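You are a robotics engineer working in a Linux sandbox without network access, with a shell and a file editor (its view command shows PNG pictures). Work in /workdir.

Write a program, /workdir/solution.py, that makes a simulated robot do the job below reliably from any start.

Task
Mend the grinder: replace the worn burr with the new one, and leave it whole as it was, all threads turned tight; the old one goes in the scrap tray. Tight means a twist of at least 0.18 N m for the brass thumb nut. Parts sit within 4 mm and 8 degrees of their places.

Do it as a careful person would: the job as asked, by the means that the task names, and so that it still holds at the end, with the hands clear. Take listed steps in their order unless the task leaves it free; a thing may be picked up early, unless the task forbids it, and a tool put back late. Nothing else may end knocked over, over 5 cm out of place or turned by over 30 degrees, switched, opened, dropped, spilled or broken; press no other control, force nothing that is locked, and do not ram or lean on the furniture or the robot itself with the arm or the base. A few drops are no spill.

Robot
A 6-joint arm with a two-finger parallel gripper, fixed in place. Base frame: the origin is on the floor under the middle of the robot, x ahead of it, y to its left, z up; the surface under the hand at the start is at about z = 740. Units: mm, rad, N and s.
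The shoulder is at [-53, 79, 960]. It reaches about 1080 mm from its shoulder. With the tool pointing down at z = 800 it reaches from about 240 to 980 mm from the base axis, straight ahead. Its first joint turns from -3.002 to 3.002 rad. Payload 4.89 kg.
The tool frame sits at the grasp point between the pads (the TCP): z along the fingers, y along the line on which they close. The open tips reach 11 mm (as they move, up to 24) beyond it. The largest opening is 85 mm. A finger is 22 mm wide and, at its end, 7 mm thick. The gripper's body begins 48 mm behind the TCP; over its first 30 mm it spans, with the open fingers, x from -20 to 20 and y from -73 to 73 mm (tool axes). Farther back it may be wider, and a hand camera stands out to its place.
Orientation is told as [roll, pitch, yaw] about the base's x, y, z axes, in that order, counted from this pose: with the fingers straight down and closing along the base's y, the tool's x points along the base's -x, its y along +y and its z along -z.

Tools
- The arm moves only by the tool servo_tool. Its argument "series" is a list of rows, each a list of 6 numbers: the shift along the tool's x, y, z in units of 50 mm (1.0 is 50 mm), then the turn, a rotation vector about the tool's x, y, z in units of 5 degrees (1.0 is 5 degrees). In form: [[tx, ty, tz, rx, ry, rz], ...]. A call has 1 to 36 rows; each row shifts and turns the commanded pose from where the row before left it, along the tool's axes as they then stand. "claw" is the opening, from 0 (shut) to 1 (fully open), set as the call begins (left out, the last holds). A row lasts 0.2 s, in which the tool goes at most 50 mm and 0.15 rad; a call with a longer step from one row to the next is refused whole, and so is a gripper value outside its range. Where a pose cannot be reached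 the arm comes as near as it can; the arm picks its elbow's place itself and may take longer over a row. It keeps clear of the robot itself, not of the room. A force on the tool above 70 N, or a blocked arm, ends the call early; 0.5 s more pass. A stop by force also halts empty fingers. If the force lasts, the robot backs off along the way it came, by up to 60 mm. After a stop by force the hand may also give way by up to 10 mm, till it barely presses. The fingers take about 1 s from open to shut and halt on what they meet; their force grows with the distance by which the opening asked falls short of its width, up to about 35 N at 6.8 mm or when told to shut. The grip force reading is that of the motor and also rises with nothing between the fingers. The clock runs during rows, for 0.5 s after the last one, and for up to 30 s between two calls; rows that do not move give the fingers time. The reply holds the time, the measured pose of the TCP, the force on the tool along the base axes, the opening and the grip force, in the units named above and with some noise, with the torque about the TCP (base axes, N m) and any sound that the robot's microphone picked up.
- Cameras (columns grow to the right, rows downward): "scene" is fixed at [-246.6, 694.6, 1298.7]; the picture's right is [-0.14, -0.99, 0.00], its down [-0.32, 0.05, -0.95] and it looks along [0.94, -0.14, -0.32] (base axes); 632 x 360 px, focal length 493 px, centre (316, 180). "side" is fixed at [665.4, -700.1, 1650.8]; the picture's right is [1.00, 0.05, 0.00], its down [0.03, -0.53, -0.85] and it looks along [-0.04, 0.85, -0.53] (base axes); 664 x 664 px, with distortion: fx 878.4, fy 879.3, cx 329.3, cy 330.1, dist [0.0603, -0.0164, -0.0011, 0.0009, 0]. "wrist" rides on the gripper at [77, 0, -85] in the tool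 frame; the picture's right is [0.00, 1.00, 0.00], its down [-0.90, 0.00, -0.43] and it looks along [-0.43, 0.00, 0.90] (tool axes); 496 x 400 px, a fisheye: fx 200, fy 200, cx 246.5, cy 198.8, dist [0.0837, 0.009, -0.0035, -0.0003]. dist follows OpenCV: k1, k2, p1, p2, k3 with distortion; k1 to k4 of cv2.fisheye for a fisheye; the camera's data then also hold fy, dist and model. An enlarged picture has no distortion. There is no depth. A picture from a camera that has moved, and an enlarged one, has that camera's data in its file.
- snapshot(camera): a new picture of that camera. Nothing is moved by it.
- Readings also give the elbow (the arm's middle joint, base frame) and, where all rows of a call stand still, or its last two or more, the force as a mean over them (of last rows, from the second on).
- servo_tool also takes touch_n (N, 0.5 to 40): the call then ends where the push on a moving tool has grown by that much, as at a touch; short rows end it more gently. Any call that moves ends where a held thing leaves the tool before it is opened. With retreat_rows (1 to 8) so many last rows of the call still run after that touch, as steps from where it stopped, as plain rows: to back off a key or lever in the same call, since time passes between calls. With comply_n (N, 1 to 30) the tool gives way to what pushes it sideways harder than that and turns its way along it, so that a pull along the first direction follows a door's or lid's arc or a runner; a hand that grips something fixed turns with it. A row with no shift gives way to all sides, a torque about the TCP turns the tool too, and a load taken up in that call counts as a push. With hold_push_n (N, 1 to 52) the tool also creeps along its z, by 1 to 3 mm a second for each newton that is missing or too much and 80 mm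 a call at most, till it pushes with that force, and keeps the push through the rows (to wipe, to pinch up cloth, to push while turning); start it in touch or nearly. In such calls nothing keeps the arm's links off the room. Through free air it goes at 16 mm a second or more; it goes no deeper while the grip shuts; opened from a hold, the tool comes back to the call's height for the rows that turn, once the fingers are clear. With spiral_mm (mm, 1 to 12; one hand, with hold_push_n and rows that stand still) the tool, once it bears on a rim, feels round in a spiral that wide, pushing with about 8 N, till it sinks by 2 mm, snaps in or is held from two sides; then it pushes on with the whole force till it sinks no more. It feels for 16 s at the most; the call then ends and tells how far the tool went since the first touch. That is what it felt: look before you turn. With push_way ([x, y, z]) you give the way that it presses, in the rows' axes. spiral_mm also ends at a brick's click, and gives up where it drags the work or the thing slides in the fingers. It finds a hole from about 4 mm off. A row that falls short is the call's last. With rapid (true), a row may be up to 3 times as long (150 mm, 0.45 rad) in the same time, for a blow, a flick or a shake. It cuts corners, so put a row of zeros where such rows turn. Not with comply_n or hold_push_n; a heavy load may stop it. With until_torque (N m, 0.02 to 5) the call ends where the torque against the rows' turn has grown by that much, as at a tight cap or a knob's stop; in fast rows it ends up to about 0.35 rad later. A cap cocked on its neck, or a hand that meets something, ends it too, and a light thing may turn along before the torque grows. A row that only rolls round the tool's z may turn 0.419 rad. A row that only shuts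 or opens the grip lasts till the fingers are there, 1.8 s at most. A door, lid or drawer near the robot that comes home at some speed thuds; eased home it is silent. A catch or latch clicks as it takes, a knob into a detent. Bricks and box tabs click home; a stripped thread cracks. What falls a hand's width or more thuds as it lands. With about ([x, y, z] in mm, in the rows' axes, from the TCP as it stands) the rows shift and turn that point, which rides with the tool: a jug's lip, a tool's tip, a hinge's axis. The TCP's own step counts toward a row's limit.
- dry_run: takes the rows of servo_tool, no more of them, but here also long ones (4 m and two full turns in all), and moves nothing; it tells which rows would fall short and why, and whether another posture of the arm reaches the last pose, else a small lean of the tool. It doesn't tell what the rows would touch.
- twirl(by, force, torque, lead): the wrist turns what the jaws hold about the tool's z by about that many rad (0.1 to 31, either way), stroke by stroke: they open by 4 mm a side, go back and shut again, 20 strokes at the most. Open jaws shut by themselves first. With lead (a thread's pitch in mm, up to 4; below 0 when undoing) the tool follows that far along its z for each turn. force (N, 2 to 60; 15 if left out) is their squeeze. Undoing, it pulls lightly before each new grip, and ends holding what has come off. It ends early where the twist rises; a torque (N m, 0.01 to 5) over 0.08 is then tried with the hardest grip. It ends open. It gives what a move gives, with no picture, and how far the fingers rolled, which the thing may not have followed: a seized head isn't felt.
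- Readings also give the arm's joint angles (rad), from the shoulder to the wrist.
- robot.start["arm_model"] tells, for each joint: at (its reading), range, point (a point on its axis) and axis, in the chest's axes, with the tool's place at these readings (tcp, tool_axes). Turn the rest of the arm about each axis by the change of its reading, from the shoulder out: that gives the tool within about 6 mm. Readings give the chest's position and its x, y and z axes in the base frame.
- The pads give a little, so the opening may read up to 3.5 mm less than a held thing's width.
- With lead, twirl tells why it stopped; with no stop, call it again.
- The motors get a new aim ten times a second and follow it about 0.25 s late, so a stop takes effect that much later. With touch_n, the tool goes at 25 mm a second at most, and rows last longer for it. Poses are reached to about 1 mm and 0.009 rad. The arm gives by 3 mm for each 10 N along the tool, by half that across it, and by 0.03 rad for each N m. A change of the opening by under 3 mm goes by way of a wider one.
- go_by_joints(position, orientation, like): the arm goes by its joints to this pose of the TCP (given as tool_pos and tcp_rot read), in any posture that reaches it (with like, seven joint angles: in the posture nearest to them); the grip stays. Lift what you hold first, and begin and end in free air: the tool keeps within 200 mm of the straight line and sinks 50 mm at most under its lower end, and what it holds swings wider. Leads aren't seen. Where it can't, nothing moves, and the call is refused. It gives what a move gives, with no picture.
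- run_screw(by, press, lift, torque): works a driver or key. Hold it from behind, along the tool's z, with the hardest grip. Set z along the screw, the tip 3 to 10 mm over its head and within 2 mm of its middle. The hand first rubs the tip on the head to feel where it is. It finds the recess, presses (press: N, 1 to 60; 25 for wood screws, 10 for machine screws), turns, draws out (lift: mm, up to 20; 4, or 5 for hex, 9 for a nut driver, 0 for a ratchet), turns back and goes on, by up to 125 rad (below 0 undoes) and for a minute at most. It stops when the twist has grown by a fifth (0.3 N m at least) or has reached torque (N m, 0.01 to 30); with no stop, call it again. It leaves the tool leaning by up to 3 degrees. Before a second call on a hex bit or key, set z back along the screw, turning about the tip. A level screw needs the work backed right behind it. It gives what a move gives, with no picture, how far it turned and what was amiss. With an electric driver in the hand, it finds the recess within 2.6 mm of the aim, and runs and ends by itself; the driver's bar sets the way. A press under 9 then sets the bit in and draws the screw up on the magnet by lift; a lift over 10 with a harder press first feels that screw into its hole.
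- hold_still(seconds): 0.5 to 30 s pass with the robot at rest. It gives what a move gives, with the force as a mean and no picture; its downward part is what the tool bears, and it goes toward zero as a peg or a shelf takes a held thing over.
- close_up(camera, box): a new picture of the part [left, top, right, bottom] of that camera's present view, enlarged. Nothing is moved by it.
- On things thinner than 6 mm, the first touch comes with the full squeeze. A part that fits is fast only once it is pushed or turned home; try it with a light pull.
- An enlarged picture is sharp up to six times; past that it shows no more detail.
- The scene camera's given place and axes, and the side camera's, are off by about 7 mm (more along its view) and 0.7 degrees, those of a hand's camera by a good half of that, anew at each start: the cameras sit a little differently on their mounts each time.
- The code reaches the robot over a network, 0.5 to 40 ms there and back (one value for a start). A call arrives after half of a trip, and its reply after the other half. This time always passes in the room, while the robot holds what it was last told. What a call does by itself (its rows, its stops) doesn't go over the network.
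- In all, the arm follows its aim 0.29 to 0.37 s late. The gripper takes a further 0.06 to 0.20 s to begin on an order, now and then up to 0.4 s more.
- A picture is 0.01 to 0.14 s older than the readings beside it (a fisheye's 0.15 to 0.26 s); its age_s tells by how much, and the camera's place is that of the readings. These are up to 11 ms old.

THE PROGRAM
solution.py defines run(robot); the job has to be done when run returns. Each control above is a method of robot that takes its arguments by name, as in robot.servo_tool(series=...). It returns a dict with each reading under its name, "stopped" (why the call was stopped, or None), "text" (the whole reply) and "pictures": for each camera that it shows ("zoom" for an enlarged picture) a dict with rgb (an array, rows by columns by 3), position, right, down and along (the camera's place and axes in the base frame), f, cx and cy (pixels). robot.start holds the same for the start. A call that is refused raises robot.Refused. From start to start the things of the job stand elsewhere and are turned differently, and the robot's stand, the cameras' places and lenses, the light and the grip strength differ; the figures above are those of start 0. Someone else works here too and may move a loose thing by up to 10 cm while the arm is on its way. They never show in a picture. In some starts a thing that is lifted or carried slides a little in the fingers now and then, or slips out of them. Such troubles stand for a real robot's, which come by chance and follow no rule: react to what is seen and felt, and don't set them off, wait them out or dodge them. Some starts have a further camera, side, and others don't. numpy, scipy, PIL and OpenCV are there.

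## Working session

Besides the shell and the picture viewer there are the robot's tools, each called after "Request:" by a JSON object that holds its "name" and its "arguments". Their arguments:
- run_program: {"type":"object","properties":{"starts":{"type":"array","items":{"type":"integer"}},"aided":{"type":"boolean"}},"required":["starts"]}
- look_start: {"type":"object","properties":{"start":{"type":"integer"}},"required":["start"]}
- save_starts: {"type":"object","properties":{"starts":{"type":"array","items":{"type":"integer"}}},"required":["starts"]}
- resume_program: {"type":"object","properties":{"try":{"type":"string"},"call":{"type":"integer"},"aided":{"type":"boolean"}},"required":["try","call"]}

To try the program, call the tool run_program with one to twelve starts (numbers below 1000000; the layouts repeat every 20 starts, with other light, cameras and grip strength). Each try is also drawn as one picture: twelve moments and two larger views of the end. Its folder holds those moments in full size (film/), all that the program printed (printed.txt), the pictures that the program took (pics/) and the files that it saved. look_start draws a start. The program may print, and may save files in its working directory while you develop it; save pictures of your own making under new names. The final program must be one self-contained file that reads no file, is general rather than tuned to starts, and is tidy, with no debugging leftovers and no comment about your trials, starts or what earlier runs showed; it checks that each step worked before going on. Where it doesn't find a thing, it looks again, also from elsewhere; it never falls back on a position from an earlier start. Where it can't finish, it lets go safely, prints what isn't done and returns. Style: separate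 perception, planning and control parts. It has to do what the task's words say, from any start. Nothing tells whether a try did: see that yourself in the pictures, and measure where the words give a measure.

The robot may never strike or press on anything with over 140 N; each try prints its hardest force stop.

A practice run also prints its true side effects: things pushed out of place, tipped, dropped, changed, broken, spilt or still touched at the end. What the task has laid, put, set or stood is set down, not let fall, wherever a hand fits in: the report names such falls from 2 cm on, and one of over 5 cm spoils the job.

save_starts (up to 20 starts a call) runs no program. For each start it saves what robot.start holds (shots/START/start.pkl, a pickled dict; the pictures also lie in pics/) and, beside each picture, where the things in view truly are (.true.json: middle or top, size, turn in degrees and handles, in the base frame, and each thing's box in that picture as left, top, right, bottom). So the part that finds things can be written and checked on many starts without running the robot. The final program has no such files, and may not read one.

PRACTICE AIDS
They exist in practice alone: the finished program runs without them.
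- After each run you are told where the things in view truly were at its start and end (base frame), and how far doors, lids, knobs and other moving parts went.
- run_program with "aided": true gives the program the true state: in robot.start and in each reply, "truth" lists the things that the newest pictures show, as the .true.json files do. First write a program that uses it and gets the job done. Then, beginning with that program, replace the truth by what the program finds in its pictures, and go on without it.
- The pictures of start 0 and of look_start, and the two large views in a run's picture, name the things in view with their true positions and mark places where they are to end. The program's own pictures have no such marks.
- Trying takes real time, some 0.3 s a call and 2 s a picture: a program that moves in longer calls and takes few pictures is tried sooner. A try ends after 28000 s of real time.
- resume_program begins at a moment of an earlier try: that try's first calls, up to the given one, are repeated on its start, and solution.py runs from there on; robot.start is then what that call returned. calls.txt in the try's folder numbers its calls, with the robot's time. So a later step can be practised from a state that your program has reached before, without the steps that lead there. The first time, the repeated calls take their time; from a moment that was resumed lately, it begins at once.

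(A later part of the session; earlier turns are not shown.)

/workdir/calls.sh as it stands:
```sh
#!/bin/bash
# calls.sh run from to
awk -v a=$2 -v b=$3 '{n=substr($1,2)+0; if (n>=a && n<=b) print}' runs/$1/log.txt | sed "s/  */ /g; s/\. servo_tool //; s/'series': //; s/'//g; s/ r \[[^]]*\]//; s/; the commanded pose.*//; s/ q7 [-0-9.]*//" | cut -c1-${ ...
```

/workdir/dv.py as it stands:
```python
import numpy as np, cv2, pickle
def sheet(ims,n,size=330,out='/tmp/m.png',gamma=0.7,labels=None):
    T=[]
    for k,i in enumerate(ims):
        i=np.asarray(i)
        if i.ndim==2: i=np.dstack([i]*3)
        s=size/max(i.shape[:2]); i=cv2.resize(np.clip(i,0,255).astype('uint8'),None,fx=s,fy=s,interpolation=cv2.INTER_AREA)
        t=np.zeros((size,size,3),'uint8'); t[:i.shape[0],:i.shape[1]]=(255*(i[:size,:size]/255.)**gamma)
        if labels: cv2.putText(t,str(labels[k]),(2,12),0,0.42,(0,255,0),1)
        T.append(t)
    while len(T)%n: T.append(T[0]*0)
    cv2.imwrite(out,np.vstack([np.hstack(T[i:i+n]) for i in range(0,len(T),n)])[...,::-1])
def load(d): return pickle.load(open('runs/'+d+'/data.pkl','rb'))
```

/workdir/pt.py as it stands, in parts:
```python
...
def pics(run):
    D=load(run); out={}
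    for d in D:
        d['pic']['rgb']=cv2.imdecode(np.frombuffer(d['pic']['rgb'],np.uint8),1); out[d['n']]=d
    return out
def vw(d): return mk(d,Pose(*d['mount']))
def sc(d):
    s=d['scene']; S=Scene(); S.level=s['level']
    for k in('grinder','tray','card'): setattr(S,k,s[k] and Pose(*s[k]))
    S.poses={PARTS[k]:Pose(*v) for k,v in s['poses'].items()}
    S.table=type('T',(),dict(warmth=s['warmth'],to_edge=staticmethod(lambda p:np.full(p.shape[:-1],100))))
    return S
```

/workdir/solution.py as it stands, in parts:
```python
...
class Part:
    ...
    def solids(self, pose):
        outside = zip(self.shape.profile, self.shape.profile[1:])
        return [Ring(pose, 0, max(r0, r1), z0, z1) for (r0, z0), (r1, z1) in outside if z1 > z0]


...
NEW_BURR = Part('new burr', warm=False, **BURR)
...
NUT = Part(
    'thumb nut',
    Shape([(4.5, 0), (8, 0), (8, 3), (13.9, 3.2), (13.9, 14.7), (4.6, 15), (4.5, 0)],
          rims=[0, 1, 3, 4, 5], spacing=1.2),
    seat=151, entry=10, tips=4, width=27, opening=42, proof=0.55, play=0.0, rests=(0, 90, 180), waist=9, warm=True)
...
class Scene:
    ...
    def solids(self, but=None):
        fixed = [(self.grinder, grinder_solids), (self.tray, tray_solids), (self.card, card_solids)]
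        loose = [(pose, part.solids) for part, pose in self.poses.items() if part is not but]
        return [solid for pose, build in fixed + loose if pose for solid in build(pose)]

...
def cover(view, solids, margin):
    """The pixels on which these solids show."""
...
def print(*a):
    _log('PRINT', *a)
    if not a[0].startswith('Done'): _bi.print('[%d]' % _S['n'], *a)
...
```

```bash
cd /workdir; cat > ev.sh <<'E'
#!/bin/bash
# ev.sh run from to : events only
awk -v a=$2 -v b=$3 '{n=substr($1,2)+0; if (n>=a && n<=b) print}' runs/$1/log.txt | grep -v "^\[[0-9 ]*\]   \." | sed 's/  */ /g; s/ true yaw/ ty/; s/FIND_//' | cut -c1-${4:-170}
E
chmod +x ev.sh; echo S5; ./calls.sh 019_start5 0 3; grep -o "r \[[^]]*\]" runs/019_start5/log.txt; echo S17; ./calls.sh 019_start17 292 295 | head; ./ev.sh 019_start17 10 30 | head -14; ./ev.sh 019_start17 170 295 | cut -c1-150 | head -30; echo S7;  ./ev.sh 019_start7 20 60 | grep -v "q 0.[0-3]" | head -12; ./ev.sh 019_start7 180 260 | head
```

```text
S5
[1 0] . snapshot {camera: scene} 
[2 2] {15} p [248.5, 280.9, 1199.0] e [ 121.2 -124.73 39. ] F [-0.3, 0.1, 0.5] T [0.03, 0.01, 0.02] w 85.3 0.1 ["out of reach, approached as far as the arm can: row 6 (row 6: the arm would meet the robots body; short by 20.0 mm an
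[2 2] PRINT Stopped: the arm fell short of its pose. Not done: take off the lid; take off the hopper; take off the ring carrier; take off the thumb nut; take off the auger; put the worn burr in the scrap tray; fit the new burr; fi
[3 4] {8} p [298.6, 337.9, 1159.8] e [ 0.43 0.86 -0.2 ] F [0.24, 0.14, -0.05] T [-0.04, 0.0, 0.04] w 85.3 0.0 
r [0.04, -0.103, 0.53]
r [0.003, 0.0, 0.847]
S17
[292 965] {7} p [432.3, 768.7, 822.9] e [-0.11 0.66 1.9 ] F [0.01, -0.29, -0.14] T [-0.01, 0.01, 0.0] w 85.1 0.2 
[293 965] . close_up {camera: wrist, box: [240, 138, 330, 228]} 
[293 965] FIND_PART new burr n26 v2 reach 12 q 0.22 [424.87 804.61 761.48] yaw 100.7 tilt 114.0 ERR [123.63 362.71 4.6 ] true yaw -58.0 tilt 0 (@293)
[294 972] {20} p [257.9, 316.7, 1063.3] e [ 16.73 35.78 -19.37] F [-0.4, -0.9, -0.9] T [0.02, 0.0, -0.02] w 85.1 0.1 ["out of reach, approached as far as the arm can: row 16 (row 16: the arm would meet the robots body; short by 14
[294 972] PRINT Stopped: the arm fell short of its pose. Not done: fit the new burr; fit the auger; fit the thumb nut; fit the ring carrier; fit the hopper; fit the lid.
[295 974] {8} p [281.6, 347.6, 1159.3] e [-2.55 -1.34 -1.46] F [-0.15, 0.12, 0.13] T [-0.01, -0.02, 0.01] w 85.1 0.1 
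[17 32] CALIBRATE mount [ 74.53 1.02 -77.2 ] lid [583.41 491.5 958.76] q 0.87 ERR [0.41 0.5 0.76] ty -45.0 tilt 0 (@17)
[17 32] MOVE_GRINDER [583.41 491.5 740.76] yaw -44.9 tilt 0.0
[23 46] FIXTURE TRAY q 0.92 [833.8 320.48 740.76] yaw -45.0 tilt 0.0
[23 46] FIXTURE CARD q 0.82 [498.45 715.91 740.76] yaw -38.5 tilt 0.0
[25 79] STRANGE_SPOTS [array([296., 436.]), array([487., 412.]), array([475., 489.]), array([578., 382.]), array([617., 362.]), array([619., 402.]), array([675., 405.]), 
[25 79] PART new burr n26 v1 reach 15 q 0.33 [511.69 422.23 761.48] yaw -49.8 tilt 114.0 ERR [211.32 -20.84 4.6 ] ty -58.0 tilt 0 (@25)
[25 79] PART new burr n26 v1 reach 15 q 0.35 [481.71 477.39 761.48] yaw 59.3 tilt 114.0 ERR [199.14 35.79 4.6 ] ty -58.0 tilt 0 (@25)
[25 79] PART new burr n26 v1 reach 15 q 0.34 [576.4 383. 761.48] yaw 160.5 tilt 114.0 ERR [288.05 -42.66 4.6 ] ty -58.0 tilt 0 (@25)
[25 79] PART new burr n26 v1 reach 15 q 0.26 [618.44 378.32 764.76] yaw 0.0 tilt 180.0 ERR [326.44 -57.68 0.76] ty -58.0 tilt 0 (@25)
[25 79] PART new burr n26 v1 reach 15 q 0.37 [621.36 401.23 761.48] yaw -107.6 tilt 114.0 ERR [318.91 -31.47 4.6 ] ty -58.0 tilt 0 (@25)
[25 79] PART new burr n26 v1 reach 15 q 0.36 [663.44 407.1 761.48] yaw 120.6 tilt 114.0 ERR [380.87 -23.32 4.6 ] ty -58.0 tilt 0 (@25)
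[25 79] PART new burr n26 v1 reach 15 q 0.36 [781.92 363.82 761.48] yaw -157.8 tilt 114.0 ERR [485.78 -62.02 4.6 ] ty -58.0 tilt 0 (@25)
[25 79] PART new burr n26 v1 reach 15 q 0.29 [808.85 386.89 761.48] yaw -147.4 tilt 114.0 ERR [510.94 -39.87 4.6 ] ty -58.0 tilt 0 (@25)
[25 79] PART new burr n26 v1 reach 15 q 0.29 [746.78 672.25 761.48] yaw 28.8 tilt 114.0 ERR [460.07 226.64 4.6 ] ty -58.0 tilt 0 (@25)
[171 615] PART worn burr n1 v2 reach 12 q 0.83 [583.43 491.49 855.76] yaw -44.9 tilt 0.0 ERR [-0.57 0.49 0.76] ty -45.0 tilt 0 (@171)
[171 615] PICKUP worn burr [583.43 491.49 880.74] yaw -149.9 tilt 180.0
[179 636] FIXTURE TRAY q 0.57 [838.02 321.63 740.76] yaw 137.7 tilt 0.0
[181 641] IN_HAND worn burr q 0.92 slid [ 1.21 -0.13 0.12] tipped 0.0 spin 0.0 ERR [ 0.01 -0.48 1. ] ty -73.0 tilt 0 (@181)
[182 643] BRING worn burr height 769.9
[189 652] PART worn burr n1 v2 reach 12 q 0.89 [838.42 321.98 744.76] yaw -74.9 tilt 0.0 ERR [-0.58 -0.02 0.76] ty -73.0 tilt 0 (@189)
[191 655] FIXTURE TRAY q 0.62 [837.29 321.44 740.76] yaw 132.6 tilt 0.0
[195 663] FIXTURE GRINDER_TOP q 0.68 [583.1 491.63 740.76] yaw -44.8 tilt 0.0
[195 663] PRINT Done: put the worn burr in the scrap tray.
[199 669] PART new burr n1 v2 reach 12 q 0.38 [880.28 268.49 761.48] yaw -134.7 tilt 114.0 ERR [ 580.49 -159.8 4.6 ] ty -58.0 tilt 0 (@199)
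[203 674] PART new burr n26 v2 reach 24 q 0.36 [897.27 284.91 760.79] yaw 21.8 tilt 112.0 ERR [ 597.61 -143.02 4.29] ty -58.0 tilt 0 (@203)
[205 682] FIXTURE GRINDER_BODY q 0.88 [581.6 490.29 740.76] yaw -44.8 tilt 0.0
[211 696] FIXTURE TRAY q 0.92 [833.41 320.79 740.76] yaw -44.9 tilt 0.0
[211 696] FIXTURE CARD q 0.85 [498.28 716.3 740.76] yaw -38.6 tilt 0.0
[213 730] STRANGE_SPOTS [array([678., 283.]), array([644., 439.]), array([684., 403.]), array([720., 400.]), array([753., 352.]), array([788., 389.]),
[213 730] PART new burr n26 v1 reach 15 q 0.45 [682.48 295.75 761.48] yaw 89.6 tilt 114.0 ERR [ 401.45 -140.33 4.6 ] ty -58.0 tilt 0 (@213)
[213 730] PART new burr n26 v1 reach 15 q 0.00 None 
[213 730] PART new burr n26 v1 reach 15 q 0.00 None 
[213 730] PART new burr n26 v1 reach 15 q 0.35 [774.88 335.69 761.48] yaw -136.7 tilt 114.0 ERR [475.36 -92.33 4.6 ] ty -58.0 tilt 0 (@213)
[213 730] PART new burr n26 v1 reach 15 q 0.40 [802.71 408.87 761.48] yaw 18.6 tilt 114.0 ERR [514.21 -37.52 4.6 ] ty -58.0 tilt 0 (@213)
[213 730] PART new burr n26 v1 reach 15 q 0.39 [822.26 269.26 761.48] yaw -55.7 tilt 114.0 ERR [ 521.2 -172.91 4.6 ] ty -58.0 tilt 0 (@213)
[213 730] PART new burr n26 v1 reach 15 q 0.45 [921.92 288.98 765.45] yaw -65.9 tilt 114.9 ERR [ 619.99 -151.47 8.39] ty -58.0 tilt 0 (@213)
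[213 730] PART new burr n26 v1 reach 15 q 0.60 [883.58 385.26 761.48] yaw -44.0 tilt 114.0 ERR [583.96 -58.62 4.6 ] ty -58.0 tilt 0 (@213)
[217 747] PART new burr n26 v2 reach 12 q 0.31 [876.63 395.72 761.48] yaw 115.2 tilt 114.0 ERR [577.16 -48.3 4.6 ] ty -58.0 tilt 0 (@217)
[221 758] PART new burr n26 v2 reach 12 q 0.00 None 
[225 767] PART new burr n26 v2 reach 12 q 0.25 [911.74 279.96 761.48] yaw -52.4 tilt 114.0 ERR [ 625.3 -146.59 4.6 ] ty -58.0 tilt 0 (@225)
[229 775] PART new burr n26 v2 reach 12 q 0.30 [808.72 378.42 761.48] yaw 23.4 tilt 114.0 ERR [508.93 -49.86 4.6 ] ty -58.0 tilt 0 (@229)
[231 781] STRANGE_SPOTS [array([299., 428.]), array([373., 321.]), array([403., 280.]), array([385., 372.]), array([454., 296.]), array([477., 210.]),
[231 781] PART new burr n26 v1 reach 15 q 0.44 [380.78 340.37 761.48] yaw 61.5 tilt 114.0 ERR [ 98.42 -100.85 4.6 ] ty -58.0 tilt 0 (@231)
[231 781] PART new burr n26 v1 reach 15 q 0.27 [414.58 298.75 761.48] yaw -50.2 tilt 114.0 ERR [ 114.16 -144.27 4.6 ] ty -58.0 tilt 0 (@231)
S7
[21 43] FIXTURE TRAY q 0.91 [872.55 355.77 740.25] yaw -45.2 tilt 0.0
[21 43] FIXTURE CARD q 0.69 [558.76 826.56 740.25] yaw -51.5 tilt 0.0
[23 76] STRANGE_SPOTS [array([281., 517.]), array([518., 449.]), array([631., 421.]), array([515., 518.]), array([520., 545.]), array([533., 564.]), array([548., 580.]), 
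[23 76] PART new burr n26 v1 reach 15 q 0.66 [541.3 569.26 764.4 ] yaw 43.8 tilt 101.3 ERR [275.58 42.91 10.04] ty 108.0 tilt 0 (@23)
[23 76] PART new burr n26 v1 reach 15 q 0.40 [705.08 454.15 759.31] yaw -93.9 tilt 108.1 ERR [419.71 -62.96 3.59] ty 108.0 tilt 0 (@23)
[27 95] PART lid n1 v2 reach 12 q 0.92 [618.61 526.71 958.25] yaw -44.6 tilt 0.0 ERR [-0.39 -0.29 0.25] ty -45.0 tilt 0 (@27)
[27 95] PICKUP lid [618.61 526.71 995.22] yaw -149.6 tilt 180.0
[34 114] IN_HAND lid q 0.92 slid [ 0.37 -0.06 0.15] tipped 0.0 spin 0.0 ERR [-0.09 -0.74 0.09] ty -45.0 tilt 0 (@34)
[35 116] BRING lid height 777.4
[42 126] PART lid n1 v2 reach 12 q 0.93 [678.89 326.54 740.25] yaw -44.8 tilt 0.0 ERR [-0.11 -0.46 0.25] ty -45.0 tilt 0 (@42)
[42 126] PRINT Done: take off the lid.
[46 132] PART hopper n1 v2 reach 12 q 0.51 [618.61 526.6 880.25] yaw -44.6 tilt 0.0 ERR [-0.39 -0.4 0.75] ty -45.0 tilt 0 (@46)
[182 661] FIXTURE TRAY q 0.67 [868.27 355.02 740.25] yaw 134.9 tilt 0.0
[184 665] IN_HAND worn burr q 0.90 slid [0.42 0.11 1.35] tipped 0.0 spin 0.0 ERR [-0.5 -0.26 0.76] ty -71.0 tilt 0 (@184)
[185 668] BRING worn burr height 770.9
[192 677] PART worn burr n1 v2 reach 12 q 0.73 [868.89 354.94 744.25] yaw -74.9 tilt 0.0 ERR [-0.11 -0.06 0.25] ty -71.0 tilt 0 (@192)
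[194 680] FIXTURE TRAY q 0.99 [872.4 357.32 740.25] yaw 135.2 tilt 0.0
[198 688] FIXTURE GRINDER_TOP q 0.67 [619.03 526.97 740.25] yaw -45.0 tilt 0.0
[198 688] PRINT Done: put the worn burr in the scrap tray.
[202 696] PART new burr n1 v2 reach 12 q 0.00 None 
[206 701] PART new burr n26 v2 reach 24 q 0.00 None 
[208 709] FIXTURE GRINDER_BODY q 0.82 [619.78 525.88 740.25] yaw -44.6 tilt 0.0
```

```bash
cd /workdir && echo S12; ./ev.sh 019_start12 140 204 | grep -i auger; echo S7; ./ev.sh 019_start7 206 356 | grep -E "ERR \[ ?-?[0-9]\.[0-9]* -?[0-9]\.|STRANGE|None" | cut -c1-260 | head -20; echo S16; ./ev.sh 019_start16 360 534 | grep -E "ERR \[ ?-?[0-9]\.[0-9]* -?[0-9]\.|STRANGE|None|PRINT" | cut -c1-220| head -24; for r in 019_start1:50:53 019_start1:69:72 019_start16:67:70 019_start16:368:371; do IFS=: read a b c <<< $r; echo $r; ./calls.sh $a $b $c 210 | grep -v "close_up\|FIND"; done
```

```text
S12
[144 549] IN_HAND auger q 0.94 slid [-0.28 -0.05 -0.89] tipped 0.0 spin -0.7 ERR [ 0.01 0.65 -0.16] ty -1.0 tilt 0 (@144)
[145 552] BRING auger height 765.0
[152 561] PART auger n1 v2 reach 12 q 0.75 [707.23 475.68 739.85] yaw -0.9 tilt 0.0 ERR [ 0.23 -0.32 -0.15] ty -1.0 tilt 0 (@152)
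[152 561] PRINT Done: take off the auger.
[203 666] PART auger n1 v2 reach 12 q 0.94 [707.53 475.59 739.85] yaw -0.9 tilt 0.0 ERR [ 0.53 -0.41 -0.15] ty -1.0 tilt 0 (@203)
[203 666] PICKUP auger None
[203 666] PRINT Trying again: there is no clear way to take the auger.
S7
[206 701] PART new burr n26 v2 reach 24 q 0.00 None 
[216 757] STRANGE_SPOTS [array([398., 369.]), array([281., 520.]), array([463., 370.]), array([553., 284.]), array([422., 491.]), array([346., 546.]), array([455., 477.])
[216 757] PART new burr n26 v1 reach 15 q 0.00 None 
[216 757] PART new burr n26 v1 reach 15 q 0.00 None 
[224 796] PART new burr n26 v2 reach 12 q 0.00 None 
[234 819] STRANGE_SPOTS [array([432., 371.]), array([230., 443.]), array([224., 545.]), array([275., 461.]), array([214., 490.]), array([295., 471.]), array([400., 459.])
[234 819] PART new burr n26 v1 reach 15 q 0.00 None 
[252 878] STRANGE_SPOTS [array([393., 490.]), array([484., 200.]), array([482., 320.]), array([538., 226.]), array([539., 244.]), array([589., 281.]), array([615., 253.])
[268 921] PART new burr n26 v2 reach 12 q 0.00 None 
[270 930] STRANGE_SPOTS [array([590., 612.]), array([458., 717.]), array([547., 804.]), array([479., 849.]), array([518., 832.]), array([446., 935.]), array([ 500., 1215.
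[288 974] STRANGE_SPOTS [array([718., 352.]), array([682., 492.]), array([822., 412.]), array([794., 523.]), array([819., 515.]), array([822., 556.]), array([918., 431.])
[306 1026] STRANGE_SPOTS [array([213., 701.]), array([186., 716.]), array([103., 739.]), array([174., 724.]), array([108., 761.]), array([137., 787.]), array([436., 698.]
[324 1086] STRANGE_SPOTS [array([629., 302.]), array([650., 375.]), array([708., 323.]), array([678., 468.]), array([816., 310.]), array([804., 403.]), array([821., 420.]
[348 1142] PART new burr n26 v2 reach 50 q 0.00 None 
S16
[361 1206] PART auger n1 v2 reach 12 q 0.78 [689.25 385.83 879.21] yaw 13.5 tilt 0.0 ERR [ 0.25 -0.17 0.21] ty -46.0 tilt 0 (@361)
[361 1206] PRINT Done: fit the auger.
[365 1213] PART thumb nut n1 v2 reach 12 q 0.92 [509.41 405.85 740.21] yaw -89.9 tilt 0.0 ERR [0.41 0.85 0.71] ty 83.0 tilt 0 (@365)
[371 1230] PRINT Trying again: the part slipped out of the fingers.
[376 1236] PART auger n1 v2 reach 12 q 0.66 [689.15 385.71 879.21] yaw 13.5 tilt 0.0 ERR [ 0.15 -0.29 0.21] ty -46.0 tilt 0 (@376)
[384 1246] PART thumb nut n5 v2 reach 6 q 0.00 None 
[400 1309] PART thumb nut n5 v2 reach 6 q 0.00 None 
[402 1313] STRANGE_SPOTS [array([523., 269.]), array([511., 349.]), array([586., 233.]), array([595., 408.]), array([581., 249.]), array([499., 416.]), array([716., 198.]
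[402 1313] PART thumb nut n26 v1 reach 14 q 0.00 None 
[402 1313] PART thumb nut n26 v1 reach 14 q 0.00 None 
[402 1313] PART thumb nut n26 v1 reach 14 q 0.00 None 
[402 1313] PART thumb nut n26 v1 reach 14 q 0.00 None 
[402 1313] PART thumb nut n26 v1 reach 14 q 0.00 None 
[402 1313] PART thumb nut n26 v1 reach 14 q 0.00 None 
[402 1313] PART thumb nut n26 v1 reach 14 q 0.00 None 
[402 1313] PART thumb nut n26 v1 reach 14 q 0.00 None 
[406 1331] PART thumb nut n26 v2 reach 12 q 0.00 None 
[410 1341] PART thumb nut n26 v2 reach 12 q 0.00 None 
[414 1350] PART thumb nut n26 v2 reach 12 q 0.00 None 
[420 1369] STRANGE_SPOTS [array([667., 447.]), array([527., 488.]), array([516., 509.]), array([544., 593.]), array([607., 479.]), array([519., 598.]), array([447., 676.]
[420 1369] PART thumb nut n26 v1 reach 14 q 0.00 None 
[420 1369] PART thumb nut n26 v1 reach 14 q 0.00 None 
[420 1369] PART thumb nut n26 v1 reach 14 q 0.00 None 
[420 1369] PART thumb nut n26 v1 reach 14 q 0.00 None 
019_start1:50:53
[50 139] {7} p [608.6, 379.9, 996.3] e [ 0.86 0.47 -0.43] F [-0.09, 0.03, -0.04] T [0.0, -0.01, 0.01] w 26.2 0.0 
[51 142] {13, touch_n: 6} p [607.4, 379.2, 971.6] e [-0.47 -0.3 0.44] F [-0.24, 0.15, -0.22] T [0.05, 0.03, 0.01] w 26.2 0.0 
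[52 144] {1, claw: 0.0} p [607.4, 379.2, 971.6] e [-0.47 -0.3 0.44] F [-0.08, -0.15, -0.1] T [-0.04, 0.02, 0.02] w 2.2 25.4 
[53 147] {14, touch_n: 8} p [607.8, 379.3, 999.5] e [-0.07 -0.2 -5.12] F [0.3, 0.4, -0.7] T [0.02, -0.03, 0.0] w 0.0 25.0 [stopped in row 12: the held thing left the tool
[53 147] PRINT Trying again: the part slipped out of the fingers.
019_start1:69:72
[69 171] {7} p [609.0, 378.8, 996.1] e [-0.14 -0.61 -0.63] F [-0.18, -0.26, 0.09] T [0.0, -0.02, 0.01] w 26.2 0.1 
[70 174] {13, touch_n: 6} p [609.1, 379.4, 971.2] e [-0.02 0.09 0.04] F [-0.3, 0.01, 0.21] T [0.05, -0.03, -0.02] w 26.2 0.0 
[71 176] {1, claw: 0.0} p [609.0, 379.4, 971.2] e [-0.12 0.09 0.04] F [-0.1, -0.02, 0.35] T [-0.02, 0.0, 0.06] w 2.7 25.0 
[72 179] {14, touch_n: 8} p [609.0, 379.5, 1004.8] e [-0.12 0.19 -0.32] F [-0.33, 0.26, -0.13] T [0.0, -0.02, 0.01] w 0.0 23.5 [stopped in row 14: the held thing left the tool
[72 179] PRINT Trying again: the part slipped out of the fingers.
019_start16:67:70
[67 173] {7} p [689.1, 385.2, 917.8] e [-0.14 -0.21 -0.61] F [-0.22, 0.02, -0.01] T [0.0, -0.03, -0.03] w 62.5 0.1 
[68 175] {9, touch_n: 6} p [689.3, 385.2, 904.0] e [ 0.08 -0.18 -0.02] F [0.12, 0.19, 0.14] T [-0.01, 0.01, -0.02] w 62.5 0.1 
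[69 177] {1, claw: 0.0} p [689.3, 385.2, 904.1] e [ 0.08 -0.18 0.08] F [-0.08, -0.07, 0.2] T [-0.11, -0.04, -0.02] w 43.8 43.0 
[70 181] {20, touch_n: 8} p [689.5, 385.5, 936.6] e [ 0.28 0.12 -24.33] F [-0.2, -0.8, 0.2] T [0.0, -0.01, -0.01] w 0.1 34.8 [stopped in row 14: the held thing left the tool
[70 181] PRINT Trying again: the part slipped out of the fingers.
019_start16:368:371
[368 1222] {10, touch_n: 6} p [509.6, 406.2, 767.8] e [ 0.2 0.33 -0.12] F [-0.23, -0.02, 0.09] T [0.0, -0.04, 0.0] w 42.5 0.0 
[369 1223] {1, claw: 0.0} p [509.6, 406.2, 767.9] e [ 0.2 0.33 -0.02] F [0.04, -0.08, 0.16] T [0.0, 0.01, 0.01] w 27.6 44.1 
[370 1225] {7, touch_n: 8} p [509.5, 406.2, 775.5] e [ 0.1 0.33 -0.42] F [0.03, 0.01, -0.38] T [0.02, 0.01, 0.05] w 27.6 44.5 
[371 1230] {21} p [630.8, 392.8, 914.4] e [-58.45 6.97 -30.52] F [0.1, 0.1, 0.5] T [0.02, 0.02, -0.02] w 0.1 31.4 [stopped in row 17: the held thing left the tool
[371 1230] PRINT Trying again: the part slipped out of the fingers.
```

```bash
cd /workdir && for r in 019_start1 019_start16 019_start13; do grep -o "cpu [0-9.]*" runs/$r/log.txt | awk '{s+=$2} END {printf "%d s cpu; ", s}'; stat -c '%y' runs/$r/solution.py runs/$r/log.txt | cut -c12-19 | tr '\n' ' '; echo; done; ./ev.sh 019_start16 376 400 | cut -c1-150; cat > t8.py <<'E'
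from pt import *
ims=[]
for run,n,part in [('019_start7',23,NEW_BURR),('019_start7',216,NEW_BURR),('019_start17',231,NEW_BURR),('019_start16',402,NUT)]:
    d=pics(run)[n]; v=vw(d); S=sc(d)
    tensor,floor=v.tensor(1.0); busy=tensor[...,0]>max(3*floor,0.009**2)
    c=cover(v,[*S.solids(but=part),*v.screens],7)
    im=v.rgb.copy(); im[busy&~c]=(255,0,0); im[c]=im[c]*[.7,.7,1]
    ims+=[v.rgb,im]; print(np.sqrt(floor))
sheet(ims,4,size=370)
E
python3 t8.py
```

```text
81 s cpu; 01:46:29 02:15:22 
776 s cpu; 01:46:55 02:35:54 
72 s cpu; 01:45:59 02:14:28 
[376 1236] PART auger n1 v2 reach 12 q 0.66 [689.15 385.71 879.21] yaw 13.5 tilt 0.0 ERR [ 0.15 -0.29 0.21] ty -46.0 tilt 0 (@376)
[380 1241] PART thumb nut n1 v2 reach 12 q 0.31 [629.71 383.36 848.21] yaw -99.2 tilt 0.0 ERR [ 76.71 -18.64 108.71] ty 99.0 tilt 0 (@380)
[384 1246] PART thumb nut n5 v2 reach 6 q 0.00 None 
[388 1252] PART thumb nut n26 v2 reach 24 q 0.36 [621.04 370.56 862.11] yaw -46.4 tilt 90.0 ERR [ 73.47 -26.26 115.11] ty 99.0 tilt 0 (@388)
[390 1259] FIXTURE GRINDER_BODY q 0.85 [688.31 384.14 740.21] yaw -44.7 tilt 0.0
[396 1273] FIXTURE TRAY q 0.85 [938.58 212.7 740.21] yaw -45.2 tilt 0.0
[396 1273] FIXTURE CARD q 0.85 [585.63 683.17 740.21] yaw -40.0 tilt 0.0
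[400 1309] PART thumb nut n5 v2 reach 6 q 0.00 None 
0.004
0.004
0.004
0.004
```

View /tmp/m.png

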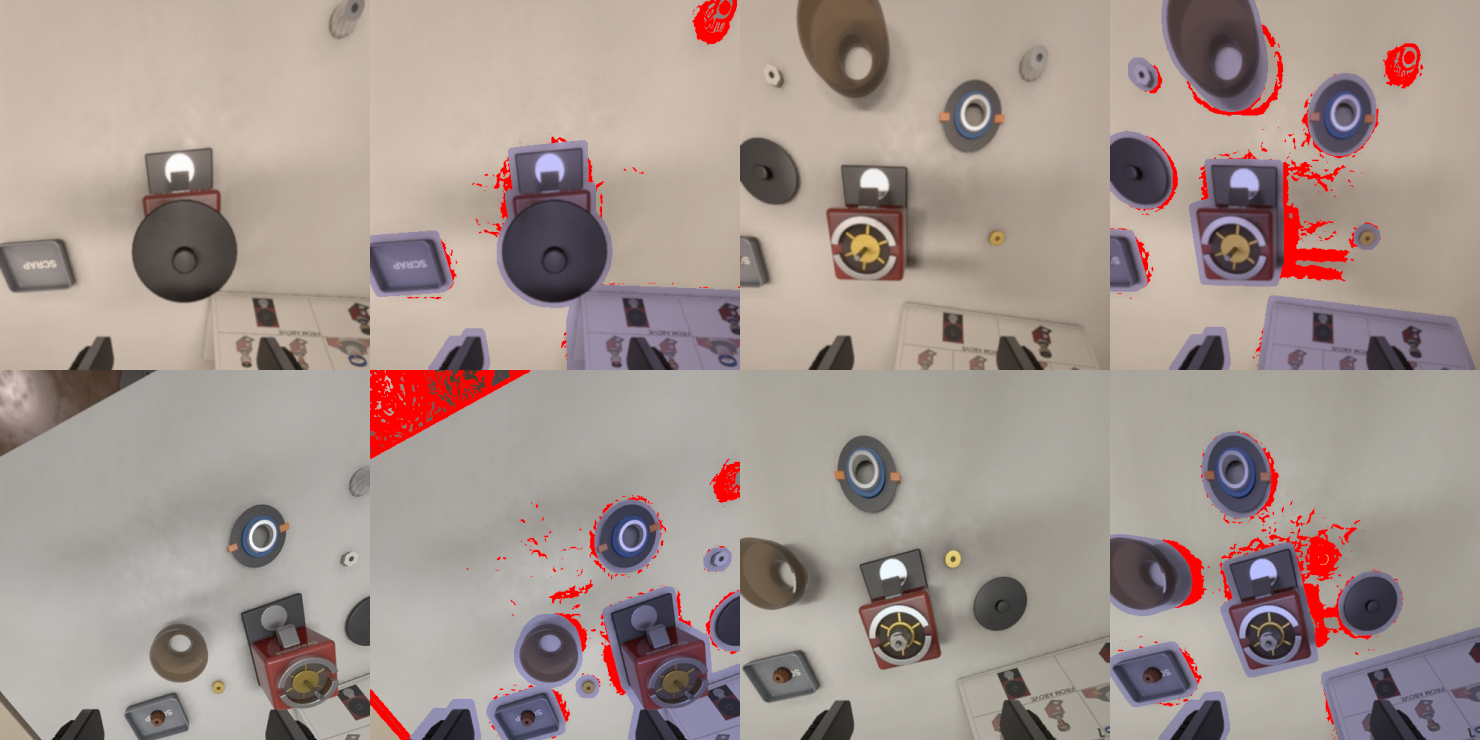

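```bash
cd /workdir && wc -l src/*.py && cat build.sh && cat src/a_geometry.py src/c_vision.py
```

```text
  167 src/a_geometry.py
  227 src/c_vision.py
  209 src/d_models.py
  218 src/e_detect.py
  227 src/f_planning.py
  254 src/g_control.py
  183 src/h_looking.py
  156 src/i_job.py
   63 src/z_debug.py
 1704 total
#!/bin/bash
# build.sh [extra files]: solution.py from the pieces; extra files (test harness) are appended
cd /workdir; cat src/[a-y]_*.py "$@" > solution.py; python3 -c "import solution" ; rm -f log.txt; wc -l solution.py
"""Replaces the worn burr of a coffee grinder.

The grinder is taken apart from the top, its parts are parked on the table, the worn burr goes in
the scrap tray, and all is put back over the new burr. Each step is a loop of looking, deciding
and acting, which ends only when a look shows the part where it belongs.
"""

from dataclasses import dataclass
from functools import lru_cache

import cv2
import numpy as np
from scipy import ndimage
from scipy.optimize import least_squares
from scipy.spatial.transform import Rotation


class Setback(Exception):
    """A step went wrong; the job looks round again and retries."""


# =============================================================================
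# Geometry (mm, rad, N)
# =============================================================================

EX, EY, UP = np.eye(3)
FLAT = EX + EY


def unit(v):
    return v / np.maximum(np.linalg.norm(v, axis=-1, keepdims=True), 1e-9)


def turn(vector):
    return cv2.Rodrigues(np.array(vector, float))[0]


def turn_between(a, b):
    """The rotation vector, in base axes, that takes the orientation a to b."""
    return Rotation.from_matrix(b @ a.T).as_rotvec()


def swing(a, b):
    """The shortest rotation that takes the direction a to b."""
    return turn(unit(np.cross(a, b)) * angle(a, b))


def angle(a, b):
    return float(np.arccos(np.clip(unit(a) @ unit(b), -1, 1)))


def wrap(a, period=2 * np.pi):
    return (a + period / 2) % period - period / 2


def heading(yaw):
    return np.stack([np.cos(yaw), np.sin(yaw), np.zeros_like(yaw)], -1)


def apart(a, b):
    """Horizontal distance."""
    return np.linalg.norm((a - b) * FLAT, axis=-1)


def at_height(p, z):
    return p * FLAT + z * UP


def bearing(v):
    return float(np.arctan2(v[1], v[0]))


def grid(*axes):
    return np.stack(np.meshgrid(*axes, indexing='ij'), -1).reshape(-1, len(axes)).astype(float)


def span(reach, step):
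    count = int(np.ceil(reach / step))
    return step * np.arange(-count, count + 1)


class Pose:
    """A rigid placement: origin p and axes R."""

    def __init__(self, p=(0, 0, 0), R=np.eye(3)):
        self.p, self.R = np.array(p, float), np.array(R, float)

    @staticmethod
    def level(p, yaw=0.0):
        return Pose(p, turn(UP * yaw))

    def __matmul__(self, other):
        return Pose(self.apply(other.p), self.R @ other.R)

    def apply(self, points):
        return np.asarray(points, float) @ self.R.T + self.p

    def local(self, points):
        return (points - self.p) @ self.R

    def inverse(self):
        return Pose(-self.R.T @ self.p, self.R.T)

    def shifted(self, by):
        return Pose(self.p + by, self.R)

    def turned(self, rotation, about):
        return Pose(about + rotation @ (self.p - about), rotation @ self.R)

    def toward(self, other, share):
        return Pose(self.p + share * (other.p - self.p), turn(share * turn_between(self.R, other.R)) @ self.R)

    @property
    def axis(self):
        return self.R[:, 2]

    @property
    def tilt(self):
        return angle(self.axis, UP)

    @property
    def yaw(self):
        return bearing(self.R[:, 0])


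class Block:
    """A box between two corners in the frame of a pose."""

    def __init__(self, pose, low, high):
        self.pose = pose
        self.low, self.high = np.minimum(low, high).astype(float), np.maximum(low, high).astype(float)

    def distance(self, points):
        q = self.pose.local(points)
        out = np.maximum(self.low - q, q - self.high)
        return np.linalg.norm(np.maximum(out, 0), axis=-1) + np.minimum(out.max(-1), 0)

    def points(self, spacing=1e9):
        return self.pose.apply(grid(*[np.linspace(a, b, 2 + int((b - a) / spacing))
                                      for a, b in zip(self.low, self.high)]))

    def crossed(self, points, eye):
        """Whether the box lies between each point and the eye."""
        q = self.pose.local(points)
        way = self.pose.local(eye) - q + 1e-9
        a, b = (self.low - q) / way, (self.high - q) / way
        return np.minimum(a, b).max(-1).clip(0) < np.maximum(a, b).min(-1).clip(None, 1)


class Ring:
    """A hollow or solid cylinder round the z axis of a pose."""

    def __init__(self, pose, inner, outer, bottom, top):
        self.pose, self.inner, self.outer, self.bottom, self.top = pose, inner, outer, bottom, top

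    def distance(self, points):
        q = self.pose.local(points)
        r = np.hypot(q[..., 0], q[..., 1])
        radial = np.maximum(r - self.outer, self.inner - r) if self.inner else r - self.outer
        axial = np.maximum(self.bottom - q[..., 2], q[..., 2] - self.top)
        return np.hypot(radial.clip(0), axial.clip(0)) + np.maximum(radial, axial).clip(None, 0)

    def points(self):
        rim = self.outer * heading(np.linspace(0, 2 * np.pi, 24, endpoint=False))
        return self.pose.apply(np.vstack([rim + self.bottom * UP, rim + self.top * UP]))


# =============================================================================
# Perception: pictures, and the fitting of shapes to their edges
# =============================================================================

class View:
    """A picture with its camera; that of the wrist is placed by the tool's pose and its mount."""

    def __init__(self, picture, tool=None, mount=None, screens=()):
        self.rgb = np.asarray(picture['rgb'])
        self.size = np.array(self.rgb.shape[1::-1])
        axes = np.array([picture['right'], picture['down'], picture['along']], float).T
        self.camera = tool @ mount if mount else Pose(picture['position'], axes)
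        self.tool, self.screens = tool, screens
        self.focal = np.array([picture['f'], picture.get('fy', picture['f'])], float)
        self.middle = np.array([picture['cx'], picture['cy']], float)
        self.fisheye = picture.get('model') == 'fisheye'
        self.lens = picture.get('dist')
        self._tensors = {}

    def project(self, points):
        q = self.camera.local(points)
        if self.fisheye:
            off = np.maximum(np.hypot(q[..., 0], q[..., 1]), 1e-9)
            a = np.arctan2(off, q[..., 2])
            xy = q[..., :2] * (a * np.polyval([*self.lens[::-1], 1], a * a) / off)[..., None]
        else:
            xy = q[..., :2] / np.maximum(q[..., 2:], 1e-3)
            if self.lens is not None:
                r2 = np.minimum((xy ** 2).sum(-1, keepdims=True), 1)
                xy = xy * (1 + self.lens[0] * r2 + self.lens[1] * r2 ** 2)
        return xy * self.focal + self.middle

    def scale(self, point):
        """Pixels to a millimetre at that point."""
        return self.focal[0] / np.linalg.norm(point - self.camera.p)

    def shows(self, uv, margin=3):
        return ((uv >= margin) & (uv <= self.size - 1 - margin)).all(-1)

    def masked(self, points):
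        """Which points the hand hides."""
        hidden = np.zeros(len(points), bool)
        for block in self.screens:
            hidden |= block.crossed(points, self.camera.p)
        return hidden

    def sample(self, image, uv):
        at = np.clip(np.rint(uv), 0, self.size - 1).astype(int)
        return image[at[..., 1], at[..., 0]]

    def normals(self, points, tangents):
        uv = self.project(points)
        return uv, unit(self.project(points + 0.2 * tangents) - uv)[..., ::-1] * [1, -1]

    def tensor(self, blur):
        """Per pixel: the squared colour slope, its two directional parts, and the noise floor."""
        blur = max(1.0, round(2 * blur) / 2)
        if blur not in self._tensors:
            tone = cv2.GaussianBlur(np.log(self.rgb.astype(np.float32) + 20), (0, 0), blur)
            gy, gx = np.gradient(tone, axis=(0, 1))
            xx, yy, xy = (gx * gx).mean(2), (gy * gy).mean(2), (gx * gy).mean(2)
            floor = max(4 * np.percentile(xx + yy, 25), (0.004 / blur) ** 2)
            self._tensors[blur] = np.dstack([xx + yy, xx - yy, 2 * xy]), floor
        return self._tensors[blur]

    def agreement(self, uv, normals, blur):
        """From -1 to 1 for each point: does an edge with that normal pass there?"""
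        tensor, floor = self.tensor(blur)
        t = self.sample(tensor, uv)
        nx, ny = normals[..., 0], normals[..., 1]
        along = t[..., 1] * (nx * nx - ny * ny) + t[..., 2] * 2 * nx * ny
        return along / (t[..., 0] + floor) * self.shows(uv)

    def nearest_edges(self, uv, normals, reach):
        """For each point, the offset along its normal to the likeliest edge, and a weight."""
        tensor, floor = self.tensor(1.0)
        steps = span(reach + 1, 0.5)
        probe = (uv[:, None] + steps[:, None] * normals[:, None]).astype(np.float32)
        t = cv2.remap(tensor, probe[..., 0], probe[..., 1], cv2.INTER_CUBIC)
        nx, ny = normals[:, :1], normals[:, 1:]
        power = np.maximum(t[..., 1] * (nx * nx - ny * ny) + t[..., 2] * 2 * nx * ny, 0)
        slope = np.sqrt(power)
        left, mid, right = slope[:, :-2], slope[:, 1:-1], slope[:, 2:]
        clear = (power / (np.abs(t[..., 0]) + floor))[:, 1:-1]
        merit = ((mid > left) & (mid >= right) & (clear > 0.4)) * np.sqrt(mid) \
            * np.exp(-0.5 * (steps[1:-1] / reach) ** 2)
        best = np.arange(len(uv)), merit.argmax(1)
        bend = np.minimum(left[best] - 2 * mid[best] + right[best], -1e-9)
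        offset = steps[1:-1][best[1]] + 0.25 * np.clip((left[best] - right[best]) / bend, -1, 1)
        return offset, np.minimum(clear[best], 1) * (merit[best] > 0) * self.shows(uv)


class Shape:
    """The edges of a thing: those of a turned profile [(r, z), ...] and further straight ones.

    The profile runs counter-clockwise. rims lists its corners that always show as edges, soft
    those that show only in outline; lobes gives the height of six waves round some of the rims.
    """

    CELL = 0.25

    def __init__(self, profile=(), rims=(), soft=(), lobes=None, lines=(), spacing=3.0):
        self.profile = np.array(profile, float).reshape(-1, 2)
        self.spacing = spacing
        self._soft = {i: self._rim(*self.profile[i], 0) for i in soft}
        curves = [(np.zeros((0, 3)),) * 2] + [self._rim(*self.profile[i], (lobes or {}).get(i, 0)) for i in rims]
        curves += [self._line(np.array(a, float), np.array(b, float))
                   for line in lines for a, b in zip(line, line[1:])]
        self.points, self.tangents = map(np.vstack, zip(*curves))
        if len(self.profile):
            cells = np.rint(self.profile / self.CELL).astype(np.int32)
            self._low = cells[:, 1].min() - 2
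            solid = np.zeros((cells[:, 1].max() - self._low + 3, cells[:, 0].max() + 3), np.uint8)
            cv2.fillPoly(solid, [cells - [0, self._low]], 1)
            self._solid = cv2.erode(solid, np.ones((3, 3), np.uint8)) > 0

    def _rim(self, r, z, wave):
        a = np.linspace(0, 2 * np.pi, max(24, int(2 * np.pi * r / self.spacing)), endpoint=False)
        ring = [heading(b) * (r + wave * np.cos(6 * b))[:, None] + z * UP for b in (a, a + 1e-3)]
        return ring[0], unit(ring[1] - ring[0])

    def _line(self, a, b):
        count = max(1, int(np.linalg.norm(b - a) / self.spacing))
        return a + np.outer((np.arange(count) + 0.5) / count, b - a), np.tile(unit(b - a), (count, 1))

    def _outline(self, eye):
        """Where the turned surface bends away from the eye: on its flanks and at its soft corners."""
        reach = max(np.hypot(eye[0], eye[1]), 1e-6)
        for (r0, z0), (r1, z1) in zip(self.profile, self.profile[1:]):
            if z1 - z0 > 1:
                cosine = (r0 + (r0 - r1) * (z0 - eye[2]) / (z1 - z0)) / reach
                for side in (-1, 1) if abs(cosine) < 1 else ():
                    way = heading(bearing(eye) + side * np.arccos(cosine))
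                    yield self._line(way * r0 + z0 * UP, way * r1 + z1 * UP)
        for corner, (points, tangents) in self._soft.items():
            sight = np.c_[np.cross(tangents, UP) @ eye, np.full(len(points), eye[2])] - self.profile[corner]
            before, after = np.diff(self.profile[corner - 1:corner + 2], axis=0)[:, ::-1] * [1, -1]
            grazed = (sight @ before) * (sight @ after) < 0
            yield points[grazed], tangents[grazed]

    def hides(self, points, eye):
        """Which points lie behind the turned body, seen from the eye."""
        if not len(self.profile):
            return np.zeros(len(points), bool)
        depths = np.geomspace(0.6, 2.5 * np.abs(self.profile).max(), 70)
        way = points[:, None] + unit(eye - points)[:, None] * depths[:, None]
        row = np.rint(way[..., 2] / self.CELL).astype(int) - self._low
        column = np.rint(np.hypot(way[..., 0], way[..., 1]) / self.CELL).astype(int)
        rows, columns = self._solid.shape
        return self._solid[np.clip(row, 0, rows - 1), np.minimum(column, columns - 1)].any(1)

    def edges(self, pose, view):
        """Points and tangents, in the shape's frame, of the edges that the view can see."""
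        eye = pose.local(view.camera.p)
        points, tangents = map(np.vstack, zip((self.points, self.tangents), *self._outline(eye)))
        seen = ~self.hides(points, eye) & ~view.masked(pose.apply(points))
        return points[seen], tangents[seen]


def support(shape, pose, views):
    """The share of a shape's edges that the pictures bear out."""
    marks = []
    for view in views:
        points, tangents = shape.edges(pose, view)
        uv, normals = view.normals(pose.apply(points), tangents @ pose.R.T)
        offset, weight = view.nearest_edges(uv, normals, 2.5)
        slack = max(1.2, 0.35 * view.scale(pose.p))
        marks.append((weight * (np.abs(offset) < slack))[view.shows(uv)])
    marks = np.concatenate(marks)
    return marks.sum() / max(len(marks), 30)


def scan(shape, poses, views, shifts, step):
    """Tries each pose at each shift; returns (agreement, pose) for each, the best first."""
    results = []
    for pose in poses:
        total, count = np.zeros(len(shifts)), 0
        for view in views:
            points, tangents = shape.edges(pose, view)
            every = max(1, len(points) // 90)
            points, tangents = pose.apply(points[::every]), tangents[::every] @ pose.R.T
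            uv, normals = view.normals(points + shifts[:, None], tangents)
            total += view.agreement(uv, normals, 0.5 * step * view.scale(pose.p)).sum(1)
            count += len(points)
        results.append((total.max() / max(count, 30), pose.shifted(shifts[total.argmax()])))
    return sorted(results, key=lambda result: -result[0])


def match_edges(shape, pose, views, reach):
    """Pairs model points with picture edges up to reach (mm) away; gives a misfit function."""
    pairs = []
    for view in views:
        points, tangents = shape.edges(pose, view)
        uv, normals = view.normals(pose.apply(points), tangents @ pose.R.T)
        scale = view.scale(pose.p)
        offset, weight = view.nearest_edges(uv, normals, max(1.5, reach * scale))
        pairs.append((view, points, uv + offset[:, None] * normals,
                      normals * (weight / max(1.0, 0.3 * reach * scale))[:, None]))
    return lambda trial: np.concatenate(
        [((view.project(trial.apply(points)) - goal) * normals).sum(1)
         for view, points, goal, normals in pairs])


def solve(misfit, start):
    """Robust least squares over unknowns that are each expected to lie within about 1."""
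    def terms(x):
        m = misfit(x)
        return np.concatenate([np.sign(m) * np.sqrt(np.log1p(m * m)), x])
    return least_squares(terms, start, max_nfev=15).x


def refine(shape, pose, views, freedom, reach=2.0):
    """Settles a pose on the edges; each row of freedom is a likely shift and turn, in base axes."""
    def moved(start, x):
        twist = x @ freedom
        return Pose(start.p + twist[:3], turn(twist[3:]) @ start.R)

    for share in (1, 0.6, 0.35, 0.2):
        misfit = match_edges(shape, pose, views, reach * share)
        pose = moved(pose, solve(lambda x: misfit(moved(pose, x)), np.zeros(len(freedom))))
    return pose


def freedom(shifts=(), turns=()):
    return np.array([[*s, 0, 0, 0] for s in shifts] + [[0, 0, 0, *t] for t in turns], float)
```

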